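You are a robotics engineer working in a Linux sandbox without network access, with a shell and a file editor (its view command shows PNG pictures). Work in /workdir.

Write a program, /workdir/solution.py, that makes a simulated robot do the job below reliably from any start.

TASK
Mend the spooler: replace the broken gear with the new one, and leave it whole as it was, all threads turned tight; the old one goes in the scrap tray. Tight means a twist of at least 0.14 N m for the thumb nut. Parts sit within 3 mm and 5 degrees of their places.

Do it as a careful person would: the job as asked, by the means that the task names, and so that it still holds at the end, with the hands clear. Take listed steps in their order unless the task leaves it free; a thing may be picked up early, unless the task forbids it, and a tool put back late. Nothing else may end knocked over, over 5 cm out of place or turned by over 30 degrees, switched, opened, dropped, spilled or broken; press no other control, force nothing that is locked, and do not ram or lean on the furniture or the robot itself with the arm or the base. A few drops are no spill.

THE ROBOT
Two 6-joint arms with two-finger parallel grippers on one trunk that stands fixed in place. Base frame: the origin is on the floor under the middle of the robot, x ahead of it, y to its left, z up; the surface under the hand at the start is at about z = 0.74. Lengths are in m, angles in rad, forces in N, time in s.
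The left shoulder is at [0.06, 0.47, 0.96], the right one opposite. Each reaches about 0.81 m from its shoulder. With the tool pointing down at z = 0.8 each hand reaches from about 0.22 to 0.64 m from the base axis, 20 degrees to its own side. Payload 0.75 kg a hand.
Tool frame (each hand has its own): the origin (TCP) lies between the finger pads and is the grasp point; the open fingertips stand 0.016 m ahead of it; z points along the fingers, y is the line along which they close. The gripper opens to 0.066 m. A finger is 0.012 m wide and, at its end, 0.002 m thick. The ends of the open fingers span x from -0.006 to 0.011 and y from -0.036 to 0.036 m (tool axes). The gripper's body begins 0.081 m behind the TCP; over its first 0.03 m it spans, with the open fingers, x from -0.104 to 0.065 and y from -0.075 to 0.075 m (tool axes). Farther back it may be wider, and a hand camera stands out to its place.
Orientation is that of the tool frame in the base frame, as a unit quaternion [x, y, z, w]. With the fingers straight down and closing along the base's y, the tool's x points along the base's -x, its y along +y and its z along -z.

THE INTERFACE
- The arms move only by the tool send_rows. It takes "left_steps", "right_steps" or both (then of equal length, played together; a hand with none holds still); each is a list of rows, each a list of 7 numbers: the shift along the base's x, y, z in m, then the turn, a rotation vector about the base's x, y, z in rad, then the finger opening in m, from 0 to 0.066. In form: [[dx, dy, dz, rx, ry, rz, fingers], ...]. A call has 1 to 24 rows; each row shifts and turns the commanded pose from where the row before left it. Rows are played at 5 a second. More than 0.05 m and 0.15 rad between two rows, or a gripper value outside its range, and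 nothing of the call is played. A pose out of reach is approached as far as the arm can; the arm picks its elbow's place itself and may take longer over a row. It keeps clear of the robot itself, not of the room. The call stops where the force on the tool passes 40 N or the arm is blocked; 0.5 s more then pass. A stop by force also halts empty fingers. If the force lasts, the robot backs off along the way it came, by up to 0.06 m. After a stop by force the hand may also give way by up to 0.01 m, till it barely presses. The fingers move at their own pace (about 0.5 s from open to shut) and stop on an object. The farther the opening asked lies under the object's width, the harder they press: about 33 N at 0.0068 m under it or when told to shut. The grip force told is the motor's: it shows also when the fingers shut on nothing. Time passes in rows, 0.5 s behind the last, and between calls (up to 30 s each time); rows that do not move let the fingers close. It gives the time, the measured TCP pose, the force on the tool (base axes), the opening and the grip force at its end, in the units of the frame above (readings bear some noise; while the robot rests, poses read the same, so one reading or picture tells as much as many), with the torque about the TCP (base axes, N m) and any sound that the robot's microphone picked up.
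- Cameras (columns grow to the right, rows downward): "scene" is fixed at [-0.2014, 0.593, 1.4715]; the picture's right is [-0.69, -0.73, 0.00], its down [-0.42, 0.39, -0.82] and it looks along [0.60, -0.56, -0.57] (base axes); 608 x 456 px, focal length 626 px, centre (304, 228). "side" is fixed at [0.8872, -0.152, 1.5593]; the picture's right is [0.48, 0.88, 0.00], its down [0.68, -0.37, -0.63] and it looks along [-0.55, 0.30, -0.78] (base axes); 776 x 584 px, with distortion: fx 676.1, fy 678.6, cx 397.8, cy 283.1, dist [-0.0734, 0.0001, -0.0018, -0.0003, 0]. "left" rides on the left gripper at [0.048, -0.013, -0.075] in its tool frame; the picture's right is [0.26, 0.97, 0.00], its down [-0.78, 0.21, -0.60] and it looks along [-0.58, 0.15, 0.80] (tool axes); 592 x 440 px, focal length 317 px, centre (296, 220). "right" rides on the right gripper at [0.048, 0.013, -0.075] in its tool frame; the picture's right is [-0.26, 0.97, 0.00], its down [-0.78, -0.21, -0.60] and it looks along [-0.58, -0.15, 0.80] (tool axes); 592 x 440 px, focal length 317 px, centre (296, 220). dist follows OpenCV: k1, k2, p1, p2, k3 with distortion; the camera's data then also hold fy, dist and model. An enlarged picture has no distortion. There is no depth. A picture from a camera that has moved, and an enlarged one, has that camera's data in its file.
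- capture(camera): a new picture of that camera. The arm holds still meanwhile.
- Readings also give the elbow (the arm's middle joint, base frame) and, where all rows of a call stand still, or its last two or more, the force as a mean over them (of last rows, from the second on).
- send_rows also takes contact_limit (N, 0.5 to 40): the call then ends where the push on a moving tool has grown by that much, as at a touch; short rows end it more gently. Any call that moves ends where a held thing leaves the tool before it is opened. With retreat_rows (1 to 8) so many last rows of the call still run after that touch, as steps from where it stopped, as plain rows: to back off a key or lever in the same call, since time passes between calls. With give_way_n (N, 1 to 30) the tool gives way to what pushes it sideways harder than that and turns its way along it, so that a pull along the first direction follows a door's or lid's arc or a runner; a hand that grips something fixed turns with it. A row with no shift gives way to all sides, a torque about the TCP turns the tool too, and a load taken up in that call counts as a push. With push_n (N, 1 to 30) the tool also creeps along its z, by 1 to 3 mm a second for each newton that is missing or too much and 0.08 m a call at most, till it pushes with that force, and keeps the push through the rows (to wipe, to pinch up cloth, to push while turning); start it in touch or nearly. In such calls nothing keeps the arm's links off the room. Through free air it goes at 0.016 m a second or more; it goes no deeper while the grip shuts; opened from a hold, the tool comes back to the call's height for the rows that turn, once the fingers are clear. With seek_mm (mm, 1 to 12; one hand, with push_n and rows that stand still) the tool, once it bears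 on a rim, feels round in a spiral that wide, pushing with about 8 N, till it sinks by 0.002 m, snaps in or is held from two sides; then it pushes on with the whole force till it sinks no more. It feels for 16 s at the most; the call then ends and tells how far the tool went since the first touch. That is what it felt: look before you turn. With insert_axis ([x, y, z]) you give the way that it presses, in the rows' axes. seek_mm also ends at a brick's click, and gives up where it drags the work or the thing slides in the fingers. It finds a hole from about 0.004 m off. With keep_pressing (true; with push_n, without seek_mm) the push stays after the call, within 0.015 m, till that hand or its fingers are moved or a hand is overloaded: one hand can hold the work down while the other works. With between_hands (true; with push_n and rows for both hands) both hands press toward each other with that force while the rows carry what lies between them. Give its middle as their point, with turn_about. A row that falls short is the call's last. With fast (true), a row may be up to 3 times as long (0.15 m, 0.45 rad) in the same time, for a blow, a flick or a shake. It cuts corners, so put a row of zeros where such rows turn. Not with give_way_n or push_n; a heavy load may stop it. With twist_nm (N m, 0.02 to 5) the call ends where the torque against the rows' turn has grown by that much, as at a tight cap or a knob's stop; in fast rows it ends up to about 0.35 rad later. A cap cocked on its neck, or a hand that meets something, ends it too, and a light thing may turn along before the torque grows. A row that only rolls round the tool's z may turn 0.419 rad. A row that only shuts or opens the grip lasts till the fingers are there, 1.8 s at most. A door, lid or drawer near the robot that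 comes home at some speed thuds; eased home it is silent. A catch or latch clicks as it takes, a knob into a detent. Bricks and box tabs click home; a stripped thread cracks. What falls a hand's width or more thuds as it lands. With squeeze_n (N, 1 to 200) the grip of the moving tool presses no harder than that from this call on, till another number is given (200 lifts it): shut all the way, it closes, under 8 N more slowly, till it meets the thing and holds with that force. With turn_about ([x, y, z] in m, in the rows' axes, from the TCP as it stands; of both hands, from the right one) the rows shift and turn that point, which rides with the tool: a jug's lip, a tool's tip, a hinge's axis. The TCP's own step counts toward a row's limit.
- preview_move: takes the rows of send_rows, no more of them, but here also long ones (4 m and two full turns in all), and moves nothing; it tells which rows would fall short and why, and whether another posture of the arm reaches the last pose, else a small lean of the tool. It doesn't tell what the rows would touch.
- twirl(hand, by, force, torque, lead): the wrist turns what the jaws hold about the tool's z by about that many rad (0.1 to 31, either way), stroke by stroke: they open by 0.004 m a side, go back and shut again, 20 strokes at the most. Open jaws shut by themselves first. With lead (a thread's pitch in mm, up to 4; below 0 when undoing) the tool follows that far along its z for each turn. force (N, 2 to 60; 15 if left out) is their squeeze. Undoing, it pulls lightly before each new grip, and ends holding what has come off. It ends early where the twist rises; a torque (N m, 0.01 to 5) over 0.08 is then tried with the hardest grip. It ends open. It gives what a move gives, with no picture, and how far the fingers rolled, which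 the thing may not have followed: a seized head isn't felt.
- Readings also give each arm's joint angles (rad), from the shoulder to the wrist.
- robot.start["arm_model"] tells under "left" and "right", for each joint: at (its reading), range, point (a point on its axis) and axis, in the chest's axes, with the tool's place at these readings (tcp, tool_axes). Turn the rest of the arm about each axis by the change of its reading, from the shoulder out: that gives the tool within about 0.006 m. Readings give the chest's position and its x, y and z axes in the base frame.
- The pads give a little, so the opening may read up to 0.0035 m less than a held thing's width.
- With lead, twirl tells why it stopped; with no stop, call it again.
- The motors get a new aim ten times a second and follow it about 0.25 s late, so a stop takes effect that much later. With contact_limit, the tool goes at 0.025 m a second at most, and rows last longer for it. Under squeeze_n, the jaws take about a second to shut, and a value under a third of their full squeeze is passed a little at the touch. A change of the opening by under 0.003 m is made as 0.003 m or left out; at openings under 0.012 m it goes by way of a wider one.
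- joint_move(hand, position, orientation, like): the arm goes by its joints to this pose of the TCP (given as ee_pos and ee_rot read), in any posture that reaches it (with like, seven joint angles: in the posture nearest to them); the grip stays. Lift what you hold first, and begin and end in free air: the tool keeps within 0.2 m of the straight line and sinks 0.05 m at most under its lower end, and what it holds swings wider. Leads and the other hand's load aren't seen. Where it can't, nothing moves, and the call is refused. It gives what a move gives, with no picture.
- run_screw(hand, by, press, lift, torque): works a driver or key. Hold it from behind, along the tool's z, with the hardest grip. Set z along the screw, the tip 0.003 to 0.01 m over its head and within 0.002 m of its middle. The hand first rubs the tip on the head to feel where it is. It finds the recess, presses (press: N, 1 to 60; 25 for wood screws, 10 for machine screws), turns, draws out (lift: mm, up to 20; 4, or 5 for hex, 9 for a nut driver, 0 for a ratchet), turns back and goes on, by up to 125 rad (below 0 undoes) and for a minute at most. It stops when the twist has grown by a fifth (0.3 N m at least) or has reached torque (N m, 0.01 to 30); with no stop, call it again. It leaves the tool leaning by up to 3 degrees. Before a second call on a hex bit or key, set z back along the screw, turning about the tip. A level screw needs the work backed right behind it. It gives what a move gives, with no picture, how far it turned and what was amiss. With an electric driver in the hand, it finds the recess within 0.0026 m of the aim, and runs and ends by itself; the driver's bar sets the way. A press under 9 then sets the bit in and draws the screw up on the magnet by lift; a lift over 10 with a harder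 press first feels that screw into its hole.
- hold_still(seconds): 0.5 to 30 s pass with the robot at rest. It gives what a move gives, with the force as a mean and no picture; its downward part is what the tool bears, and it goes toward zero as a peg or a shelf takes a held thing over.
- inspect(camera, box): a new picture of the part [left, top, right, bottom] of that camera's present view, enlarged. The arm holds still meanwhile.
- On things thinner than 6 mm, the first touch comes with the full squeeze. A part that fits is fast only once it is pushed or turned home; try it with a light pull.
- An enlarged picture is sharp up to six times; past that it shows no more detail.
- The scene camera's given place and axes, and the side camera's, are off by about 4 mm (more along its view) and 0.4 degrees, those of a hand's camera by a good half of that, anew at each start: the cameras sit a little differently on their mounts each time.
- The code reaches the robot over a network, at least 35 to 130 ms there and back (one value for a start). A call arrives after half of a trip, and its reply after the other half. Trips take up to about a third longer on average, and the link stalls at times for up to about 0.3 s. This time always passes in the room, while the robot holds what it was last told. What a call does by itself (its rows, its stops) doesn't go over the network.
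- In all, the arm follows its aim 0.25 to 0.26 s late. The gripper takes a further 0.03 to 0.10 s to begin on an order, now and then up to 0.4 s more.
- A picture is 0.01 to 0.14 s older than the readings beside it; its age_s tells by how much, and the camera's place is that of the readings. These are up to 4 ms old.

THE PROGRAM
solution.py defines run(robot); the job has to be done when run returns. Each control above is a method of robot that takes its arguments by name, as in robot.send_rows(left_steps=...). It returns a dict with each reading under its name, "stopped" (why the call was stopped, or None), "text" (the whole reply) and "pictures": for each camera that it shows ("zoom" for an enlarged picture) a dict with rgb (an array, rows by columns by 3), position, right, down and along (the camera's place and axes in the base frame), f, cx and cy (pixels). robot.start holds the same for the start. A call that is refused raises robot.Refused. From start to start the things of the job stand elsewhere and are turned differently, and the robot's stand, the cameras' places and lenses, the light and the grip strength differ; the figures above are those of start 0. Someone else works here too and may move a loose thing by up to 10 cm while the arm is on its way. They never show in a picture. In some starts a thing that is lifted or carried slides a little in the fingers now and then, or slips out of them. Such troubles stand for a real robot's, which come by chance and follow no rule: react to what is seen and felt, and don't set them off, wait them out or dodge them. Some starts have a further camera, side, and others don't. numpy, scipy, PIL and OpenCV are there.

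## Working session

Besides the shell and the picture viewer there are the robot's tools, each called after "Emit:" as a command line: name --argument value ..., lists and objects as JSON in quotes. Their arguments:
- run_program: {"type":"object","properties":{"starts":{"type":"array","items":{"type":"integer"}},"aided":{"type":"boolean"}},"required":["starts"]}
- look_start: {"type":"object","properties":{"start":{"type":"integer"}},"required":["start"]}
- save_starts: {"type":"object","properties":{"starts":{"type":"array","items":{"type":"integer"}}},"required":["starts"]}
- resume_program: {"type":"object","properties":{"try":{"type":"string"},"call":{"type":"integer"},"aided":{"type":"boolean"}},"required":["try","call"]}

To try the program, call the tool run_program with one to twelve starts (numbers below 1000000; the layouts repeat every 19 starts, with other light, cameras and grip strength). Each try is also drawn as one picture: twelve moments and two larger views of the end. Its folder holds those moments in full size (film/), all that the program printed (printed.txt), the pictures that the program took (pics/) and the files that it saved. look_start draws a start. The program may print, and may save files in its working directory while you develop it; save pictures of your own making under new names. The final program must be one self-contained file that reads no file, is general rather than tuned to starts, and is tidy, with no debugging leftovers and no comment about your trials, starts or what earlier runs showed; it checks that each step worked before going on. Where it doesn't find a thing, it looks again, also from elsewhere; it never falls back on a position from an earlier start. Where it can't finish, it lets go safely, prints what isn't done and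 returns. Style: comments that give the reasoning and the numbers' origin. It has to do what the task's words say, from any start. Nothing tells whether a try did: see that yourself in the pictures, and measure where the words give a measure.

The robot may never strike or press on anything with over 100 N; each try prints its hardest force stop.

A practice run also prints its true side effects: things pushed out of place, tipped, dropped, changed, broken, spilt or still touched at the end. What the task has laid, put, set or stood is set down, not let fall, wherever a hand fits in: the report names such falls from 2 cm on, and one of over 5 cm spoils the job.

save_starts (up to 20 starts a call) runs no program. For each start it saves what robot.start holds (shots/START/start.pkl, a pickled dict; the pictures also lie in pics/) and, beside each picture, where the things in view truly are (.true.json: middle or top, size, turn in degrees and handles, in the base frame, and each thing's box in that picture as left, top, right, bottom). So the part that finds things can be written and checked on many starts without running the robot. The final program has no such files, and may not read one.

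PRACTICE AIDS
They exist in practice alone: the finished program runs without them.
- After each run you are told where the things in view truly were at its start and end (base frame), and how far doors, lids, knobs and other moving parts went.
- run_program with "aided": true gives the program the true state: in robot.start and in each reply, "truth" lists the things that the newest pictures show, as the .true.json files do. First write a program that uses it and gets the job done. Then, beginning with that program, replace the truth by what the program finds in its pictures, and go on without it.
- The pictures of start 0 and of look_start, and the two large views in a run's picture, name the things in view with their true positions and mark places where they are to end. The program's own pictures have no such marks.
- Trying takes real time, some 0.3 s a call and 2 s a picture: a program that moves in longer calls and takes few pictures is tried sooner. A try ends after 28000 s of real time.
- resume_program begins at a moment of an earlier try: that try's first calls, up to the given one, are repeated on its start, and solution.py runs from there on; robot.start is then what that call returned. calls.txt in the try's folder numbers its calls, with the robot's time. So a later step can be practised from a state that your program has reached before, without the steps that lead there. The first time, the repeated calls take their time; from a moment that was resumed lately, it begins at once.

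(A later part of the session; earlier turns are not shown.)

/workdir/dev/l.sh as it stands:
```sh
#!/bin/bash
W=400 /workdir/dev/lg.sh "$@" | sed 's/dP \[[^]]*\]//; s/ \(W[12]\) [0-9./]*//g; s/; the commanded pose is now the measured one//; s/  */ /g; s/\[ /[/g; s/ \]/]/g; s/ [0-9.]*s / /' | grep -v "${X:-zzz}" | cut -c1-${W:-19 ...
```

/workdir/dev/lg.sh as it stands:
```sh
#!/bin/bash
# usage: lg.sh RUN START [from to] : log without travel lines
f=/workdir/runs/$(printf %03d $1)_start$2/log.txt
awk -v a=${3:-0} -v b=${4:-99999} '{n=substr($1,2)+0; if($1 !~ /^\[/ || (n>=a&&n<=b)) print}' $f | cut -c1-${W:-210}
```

View /tmp/v.png

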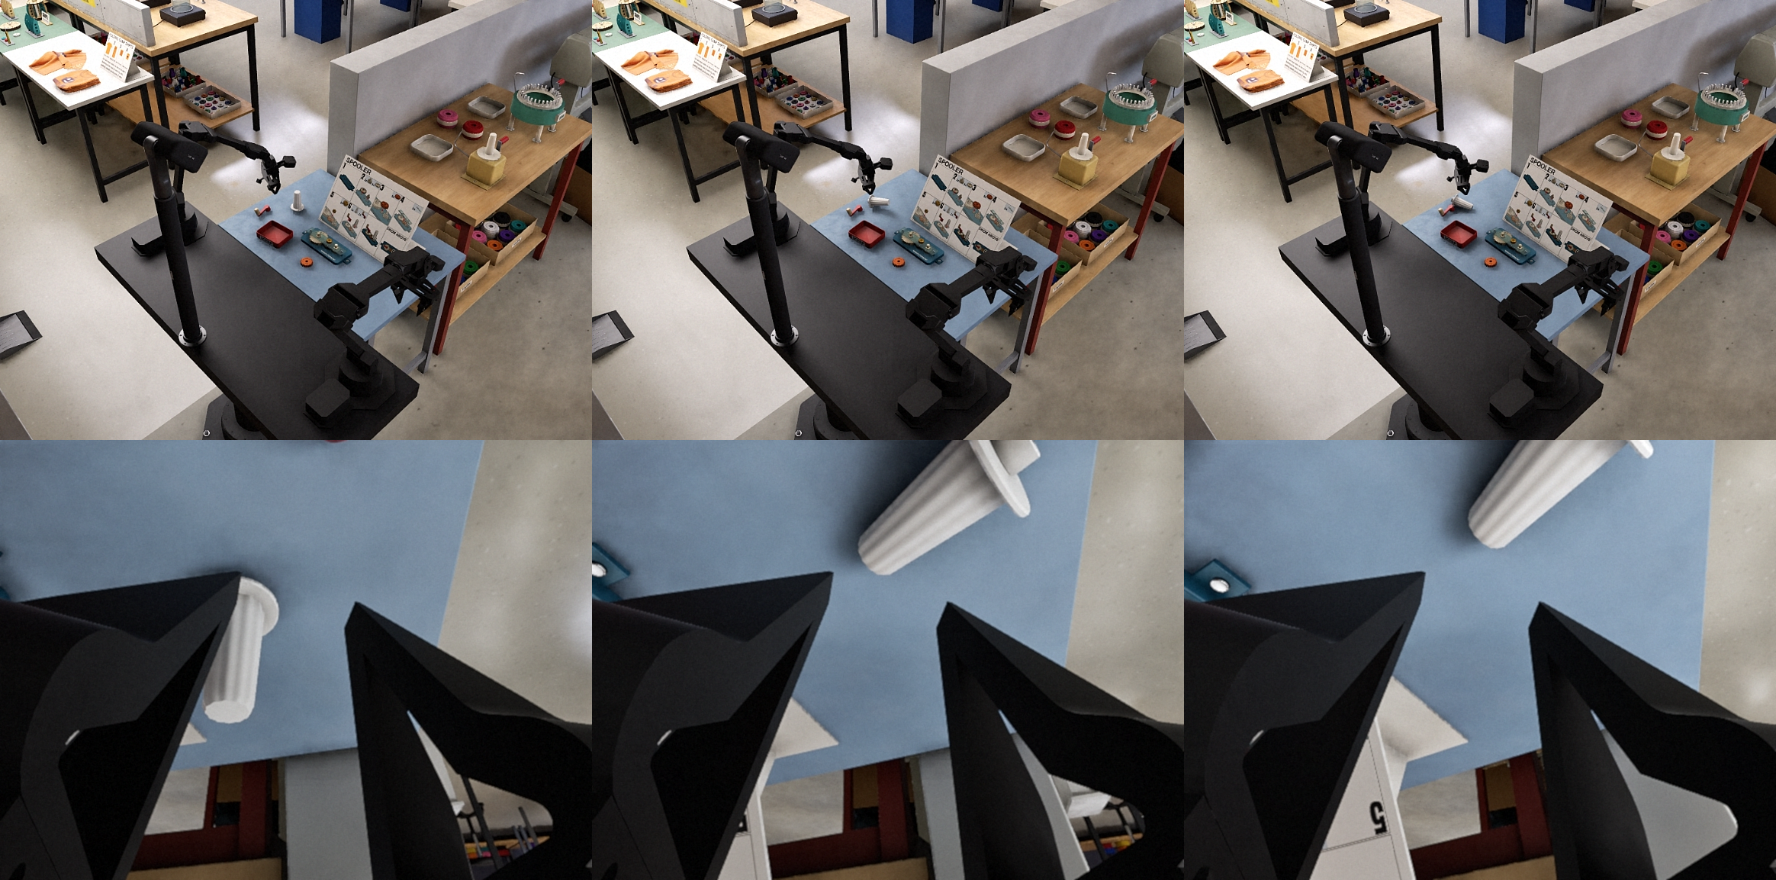

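```bash
cd /workdir && sed -i 's/| grep -v "${X:-zzz}"/| grep "^\\[" | grep -v "${X:-zzz}"/' dev/l.sh; X="settle\|travel" dev/l.sh 44 5 36 133 | head -50; echo; dev/l.sh 44 13 538 562
```

```text
[36] look r plate OK plate 0.58/435 old 0.25/33 cover 0.63/84 nut 0.62/54 crank 0.74/151 cone 0.49/155
[36] B [422.9 11.1 740.2] -0.11168669030014106 [0.42, 0.014, 0.782] y-90.0 t0 zero [array([-0.1, -0.5, 0.3, 1.8, -2. , 1.3]), array([1.4, 0.5, -0.4, -4.5, -0.4, 2.5])]
[36] === STEP 0 taking off the cone t 65.5
[39] look r plate OK plate 0.50/286 old 0.31/28 cover 0.58/69 nut 0.73/44 crank 0.77/165 cone 0.54/109
[41] look r plate OK plate 0.47/143 cone 0.63/124
[43] look r plate OK plate 0.54/100
[46] look r plate OK plate 0.44/62 cone 0.50/38
[51] look l plate OK plate 0.48/268 old 0.21/20 cover 0.54/50 nut 0.49/35 crank 0.67/119 cone 0.57/118
[54] look l plate OK plate 0.57/134 old 0.27/22 cover 0.64/38 nut 0.53/39 crank 0.60/98
[56] look l plate OK plate 0.68/87
[59] look l plate OK plate 0.38/76 crank 0.62/128
[59] leaflet (array([272.5, 347.8, 739.6]), np.float64(-90.1435410333064)) [0.608, 0.134, 0.873] y-91.0 t0
[59] find 0.78 [356. 244.] 0
[62] look l tray NOT SEEN plate 0.53/28 crank 0.57/64 | d [-0. 0. 0. 0. 0. 0.]
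[65] look l tray NOT SEEN plate 0.52/43 crank 0.53/55 | d [-0. 0. 0. 0. 0. 0.]
[65] find 1.32 [348. -28.] 0
[68] look l new OK plate 0.54/360 new 0.60/313 old 0.22/39 cover 0.57/121 crank 0.84/113 cone 0.43/126 | d [3.6 1.9 0. -0.2 -0.4 -2.1]
[71] look l plate OK plate 0.50/202 new 0.57/130 old 0.25/25 cover 0.55/44 nut 0.49/34 crank 0.61/109 cone 0.54/101
[74] look l plate OK plate 0.48/216 new 0.54/113 old 0.23/20 cover 0.58/43 nut 0.47/31 crank 0.59/94 cone 0.59/112
[77] look l plate OK plate 0.39/63 crank 0.53/67
[80] look l plate OK plate 0.43/174 new 0.37/21 cover 0.56/23
[85] look r plate OK plate 0.52/234 new 0.63/152 old 0.30/20 cover 0.56/43 nut 0.75/40 crank 0.81/63 cone 0.55/105
[88] look r plate OK plate 0.49/232 new 0.55/110 old 0.28/23 cover 0.60/50 nut 0.78/44 crank 0.75/121 cone 0.60/110
[90] look r plate OK plate 0.42/47
[93] look r plate OK plate 0.50/161 new 0.52/134
[93] find 0.99 [352. 244.] 0
[98] look l tray NOT SEEN plate 0.58/23 crank 0.51/27 | d [-0. 0. 0. 0. 0. 0.]
[101] look l tray NOT SEEN plate 0.58/44 crank 0.52/32 | d [-0. 0. 0. 0. 0. 0.]
[104] look l plate OK plate 0.51/99 cover 0.58/33 crank 0.65/136
[107] look l plate OK plate 0.46/231 new 0.57/146 old 0.35/23 cover 0.50/24 crank 0.58/79 cone 0.55/133
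[109] look l plate OK plate 0.41/85 crank 0.42/60
[112] look l plate NOT SEEN 
[117] look r plate OK plate 0.47/54 cone 0.53/80
[120] look r plate OK plate 0.57/283 new 0.59/129 old 0.31/33 cover 0.58/67 nut 0.77/54 crank 0.76/147 cone 0.88/40
[122] look r plate OK plate 0.42/43
[125] look r plate NOT SEEN 
[125] find 0.93 [356. 248.] 0
[130] look l tray NOT SEEN plate 0.52/23 crank 0.56/43 | d [-0. 0. -0. 0. 0. 0.]
[133] look l tray NOT SEEN plate 0.51/43 crank 0.57/62 | d [0. 0. 0. 0. 0. 0.]
[133] Traceback (most recent call last):
[133] !! PRINT FAILED Unfinished('not found: the scrap tray')
[133] !! PRINT calls 133 sim 200 real 125 cpu 19

[538] roll 1.30 twist -0.03 lag 0.015 w 19.5 drift [-0.9 1.4 -0.4] F [-4.5 5.3 7.]
[543] settle 3 [-0.9 0.6 1.8 -0.1 0. -0.3]
[545] roll -5.17 twist 0.00 lag -0.000 w 36.3 drift [0.6 -1.2 0.] F [-1.2 1. 1.]
[547] look l nut OK plate 0.63/378 tray 0.32/91 new 0.32/259 cover 0.64/227 nut 0.55/314 | d [-0. 0.1 0.4 -0. -0.1 0.1]
[552] advance left -1.4 xy [1.2 -0.6] z/F 6.9/1 0.8/-1 3.1/-1 2.6/-1 2.1/0 -1.4/1
[554] settle 2 [-0.5 0.5 -0.2 0. 0.1 0.]
[556] grip w 20.1 force 31.3 {'squeeze_n': 200}
[558] press F 0.0 -> -0.1/4 snapped False
[559] roll 1.30 twist -0.26 lag 0.036 w 13.8 drift [-10.1 -2.8 -0.9] F [-17. 14.3 10.8]
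[560] !! stopped: stopped in row 4 (left hand): the force on the tool passed its limit at 42 N (the readings are from after the stop)
[560] !! PRINT Trying again: the left arm stopped: stopped in row 4 (left hand): the force on the tool passed its limit at 42 N (the readings are from after the stop)
[560] !! RECOVER
```

```bash
cd /workdir && X="settle\|travel" dev/l.sh 44 7 784 930 | head -42; echo; X="travel" dev/l.sh 44 7 634 653;  X="travel" dev/l.sh 44 16 503 522
```

```text
[784] look l nut OK plate 0.53/284 new 0.35/310 cover 0.59/180 nut 0.35/180 | d [-0.2 -0. 0.3 -0. -0.2 -0.]
[784] === STEP 8 putting on the crank t 910.5
[784] plan crank left [279 100 765] hd -116 lean 13 s0.399 c25 -> [422 71 799] hd -99 lean 6 s0.554 c16 0.0s
[787] look l crank OK plate 0.53/198 new 0.33/97 cover 0.60/102 nut 0.66/69 crank 0.70/109 | d [16.5 -1.3 0.1 0.2 0.1 19.1]
[787] !! PRINT Trying again: the crank is not where it was
[787] !! RECOVER
[790] plan crank left [295 99 765] hd -97 lean 13 s0.400 c38 -> [422 71 799] hd -99 lean 6 s0.554 c16 0.0s
[793] look l crank OK plate 0.47/155 new 0.21/10 cover 0.61/92 crank 0.62/160 | d [-0. -0.3 0.1 0.2 0.2 0.9]
[796] look l crank OK plate 0.35/60 cover 0.64/28 crank 0.68/165 | d [0.3 0.5 0.1 0.4 0.2 -0.3]
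[802] advance left -0.5 xy [0.8 0.3] z/F 17.2/0 14.2/1 9.6/1 6.4/0 4.0/0 1.8/1 -0.5/1
[804] grip w 20.8 force 32.8 {'squeeze_n': 200}
[806] look l crank OK plate 0.34/55 cover 0.63/26 crank 0.55/198 | d [-0.8 -0.3 -1.8 -0.3 -1.5 -1.6] inhand [3.1 -0.4 7.9]
[806] plan crank left [422 70 797] hd -101 lean 8 s0.559 c16 0.0s
[810] look l crank OK plate 0.50/164 new 0.32/89 cover 0.68/179 nut 0.67/104 crank 0.47/173 | d [-0.2 -0.2 0.2 0.1 -0.3 -0.6] inhand [2.9 -0.2 8.1]
[814] look l crank OK plate 0.48/177 new 0.30/90 cover 0.62/158 nut 0.63/100 crank 0.47/170 | d [-0. -0.2 0. 0.1 -0.1 -0.1] inhand [2.9 -0.2 8.2]
[827] advance left 4.2 xy [-0.8 0.2] z/F 15.6/-1 15.2/-1 14.4/8 11.8/1 10.6/1 8.4/0 6.6/0 4.6/6 4.4/8 4.2/12
[835] advance left 4.8 xy [-0.9 0.4] z/F 5.2/-2 5.1/1 5.0/1 4.8/5
[844] advance left 4.4 xy [-0.6 0.3] z/F 7.0/-1 7.3/-2 4.9/-1 4.8/2 4.7/4 4.4/8
[846] look l crank OK plate 0.54/211 new 0.24/75 cover 0.64/148 nut 0.68/112 crank 0.47/173 | d [0.1 -0.2 -0.1 0.1 0.2 -0.1] inhand [3. -0.2 8.1]
[850] look l crank OK plate 0.52/195 new 0.24/74 cover 0.66/153 nut 0.66/107 crank 0.48/174 | d [-0.1 -0.2 0.1 0.1 -0.1 -0.] inhand [2.9 -0.2 8.1]
[857] advance left 4.5 xy [-0.7 0.3] z/F 7.8/0 6.0/2 4.7/4 4.6/6 4.5/6 4.5/8
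[867] advance left 4.6 xy [-1. 0.5] z/F 5.6/-4 6.8/-0 6.6/0 5.1/3 4.7/7 4.6/8
[876] advance left 4.3 xy [-0.1 -0.1] z/F 6.6/-1 4.2/8 4.6/5 4.7/9 4.3/13
[878] look l crank OK plate 0.52/194 new 0.24/74 cover 0.64/144 nut 0.67/109 crank 0.48/173 | d [0.1 -0.3 -0.1 0.2 -0. 0.] inhand [3. -0.2 8.1]
[885] look l crank OK plate 0.53/198 new 0.24/75 cover 0.61/139 nut 0.66/106 crank 0.48/174 | d [-0.1 -0.2 0. 0. -0.1 -0.] inhand [2.9 -0.2 8.1]
[892] advance left 4.2 xy [-0.8 0.7] z/F 9.3/1 7.7/1 5.0/4 4.7/7 4.7/4 4.6/6 4.2/12
[903] advance left 4.5 xy [-0.9 0.] z/F 6.3/-2 6.6/-0 4.8/4 4.7/8 4.8/4 4.7/7 4.5/10
[914] advance left 4.5 xy [0.3 0.9] z/F 8.4/-2 9.9/-1 9.4/1 7.0/1 4.8/3 4.5/8 4.5/9
[916] look l crank OK plate 0.50/191 new 0.22/68 cover 0.63/139 nut 0.66/106 crank 0.48/175 | d [0.2 -0.3 -0.1 0.1 0.2 0.1] inhand [3.1 -0.3 7.9]
[920] look l crank OK plate 0.50/179 new 0.24/80 cover 0.62/148 nut 0.62/101 crank 0.48/173 | d [-0.1 -0.2 0.1 -0.1 -0.2 -0.1] inhand [3. -0.2 8.]
[927] advance left 4.6 xy [-0.6 -0.4] z/F 7.9/2 5.5/2 5.0/6 4.7/7 4.6/9

[634] press F 2.9 -> 0.1/0 0.1/3 0.0/8 snapped False
[635] roll 1.30 twist -0.08 lag 0.013 w 19.5 drift [1.8 -0.9 -0.1] F [6.5 -6.8 7.7]
[636] roll 1.30 twist -0.04 lag 0.009 w 19.5 drift [-0.8 -2. -0.1] F [5.5 -8.1 2.]
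[637] roll 1.30 twist -0.04 lag 0.009 w 19.2 drift [-1.8 -0. -0.7] F [3.6 -4.4 5.1]
[638] roll 1.30 twist -0.02 lag 0.012 w 19.2 drift [-0.3 1.6 0.1] F [2.4 -3.6 9.1]
[642] settle 2 [0.1 -0.7 -0.4 -0.2 0.1 -0.2]
[644] roll -5.19 twist 0.02 lag -0.002 w 36.3 drift [0. 0.1 -1.9] F [1.8 -3.3 -0.6]
[646] look l nut OK plate 0.65/439 tray 0.33/97 new 0.36/292 cover 0.67/501 nut 0.48/274 | d [0. 0. 0.1 0. 0. 0.]
[648] advance left -1.2 xy [-0.1 -0.5] z/F 5.3/-1 4.3/1 -1.2/0
[649] settle 1 [0.2 -0.7 0.8 -0.4 -0.1 0.1]
[651] grip w 26.7 force 33.3 {'squeeze_n': 200}
[651] !! PRINT Trying again: the fingers missed the thumb nut
[651] !! RECOVER
[506] settle 2 [-1.3 -0.2 -0.4 0.2 -0.3 0.]
[508] roll -5.20 twist 0.01 lag -0.001 w 36.4 drift [-1.1 0.5 -1.7] F [0.6 -0.3 -0.3]
[510] look l nut OK plate 0.66/414 tray 0.26/51 new 0.39/318 cover 0.67/374 nut 0.53/308 crank 0.60/24 cone 0.46/15 | d [-0.1 0.1 0.4 -0. -0.1 -0.]
[513] advance left -2.8 xy [-0.4 -1.4] z/F 7.0/-0 6.8/-0 1.5/1 -2.8/1
[521] settle 8 [0.9 -2.1 3.1 -0.4 -0.2 0.1]
[521] !! PRINT Trying again: the fingers did not come to rest at the thumb nut
[521] !! RECOVER
```

```bash
cd /workdir && X="settle\|travel" dev/l.sh 44 7 1233 1330 | grep -v "^.*look l plate" | tail -18; python3 -c "
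import cv2,numpy as np,glob
r='runs/044_start7/'
a=[cv2.resize(cv2.imread(r+f),(592,440)) for f in ('f0846_0.jpg','f0846_1.jpg') if cv2.imread(r+f) is not None]
r='runs/044_start5/'
a+=[cv2.resize(cv2.imread(r+f),(592,440)) for f in ('f0051_0.jpg','f0056_0.jpg','f0059_0.jpg','bare.png','f0054_0.jpg')]
a=a[:6]
cv2.imwrite('/tmp/v.png',np.vstack([np.hstack(a[:3]),np.hstack(a[3:])]))"
```

```text
[1256] advance left 4.6 xy [-0.5 0.8] z/F 15.3/-1 13.9/1 10.0/1 9.3/1 5.1/1 4.8/6 4.6/11
[1268] advance left 4.9 xy [-0.6 0.6] z/F 10.4/-2 10.1/-2 8.5/1 8.5/0 7.0/0 5.5/0 5.1/3 4.9/7
[1276] advance left 4.8 xy [-0.2 0.3] z/F 7.7/-1 5.6/-1 4.9/5 5.1/3 5.0/5 4.8/9
[1278] look l crank OK plate 0.52/203 new 0.23/70 cover 0.62/134 nut 0.66/111 crank 0.49/168 | d [0.2 -0.4 -0.1 -0.2 0.2 0.2] inhand [3.2 -0.4 7.8]
[1281] look l crank OK plate 0.53/203 new 0.25/76 cover 0.59/137 nut 0.64/107 crank 0.48/166 | d [-0.1 -0.3 0.1 -0. -0.1 -0.1] inhand [3.1 -0.3 7.9]
[1286] advance left 4.7 xy [-0.2 0.1] z/F 10.0/0 5.1/2 4.6/12 4.7/9
[1295] advance left 4.8 xy [-1.1 0.6] z/F 7.3/-2 7.5/1 5.1/2 4.9/7 4.8/8
[1303] !! heard: snap
[1306] advance left 3.6 xy [0. -0.2] z/F 9.1/-1 8.3/1 5.0/5 4.9/9 3.7/12 3.7/16 3.6/18
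[1308] look l crank OK plate 0.54/207 new 0.24/75 cover 0.59/135 nut 0.67/112 crank 0.56/182 | d [0.5 -0.1 0.9 -0.1 3.7 0.1] inhand [2.8 -0.2 8.7]
[1313] !! heard: pop
[1315] look l crank OK plate 0.49/168 new 0.35/66 cover 0.66/168 nut 0.64/97 crank 0.66/231 | d [-0.3 -0. 0.7 -0.2 1. -0.4] inhand [2.2 -0.1 9.4]
[1323] advance left 2.8 xy [-0.2 0.3] z/F 6.4/-1 6.0/1 3.0/4 3.0/6 2.8/9
[1323] press F 5.8 -> snapped True
[1328] look l crank OK plate 0.56/299 new 0.37/143 cover 0.64/201 nut 0.66/101 crank 0.57/185 | d [0.4 1.1 1. 2. -0.8 -0.3]
[1328] sits crank True [0.4 1.1 1. 2. -0.8 -0.3] [0.42, 0.097, 0.805] y-90.0 t6
[1328] === STEP 9 putting on the cone t 1371.5
[1328] plan cone left [566 352 829] hd -44 lean 12 s0.489 c77 -> [424 -22 867] hd -44 lean 12 s0.581 c87 0.0s[ WARN:0@0.012] global loadsave.cpp:275 findDecoder imread_('runs/044_start7/f0846_1.jpg'): can't open/read file: check file path/integrity
```

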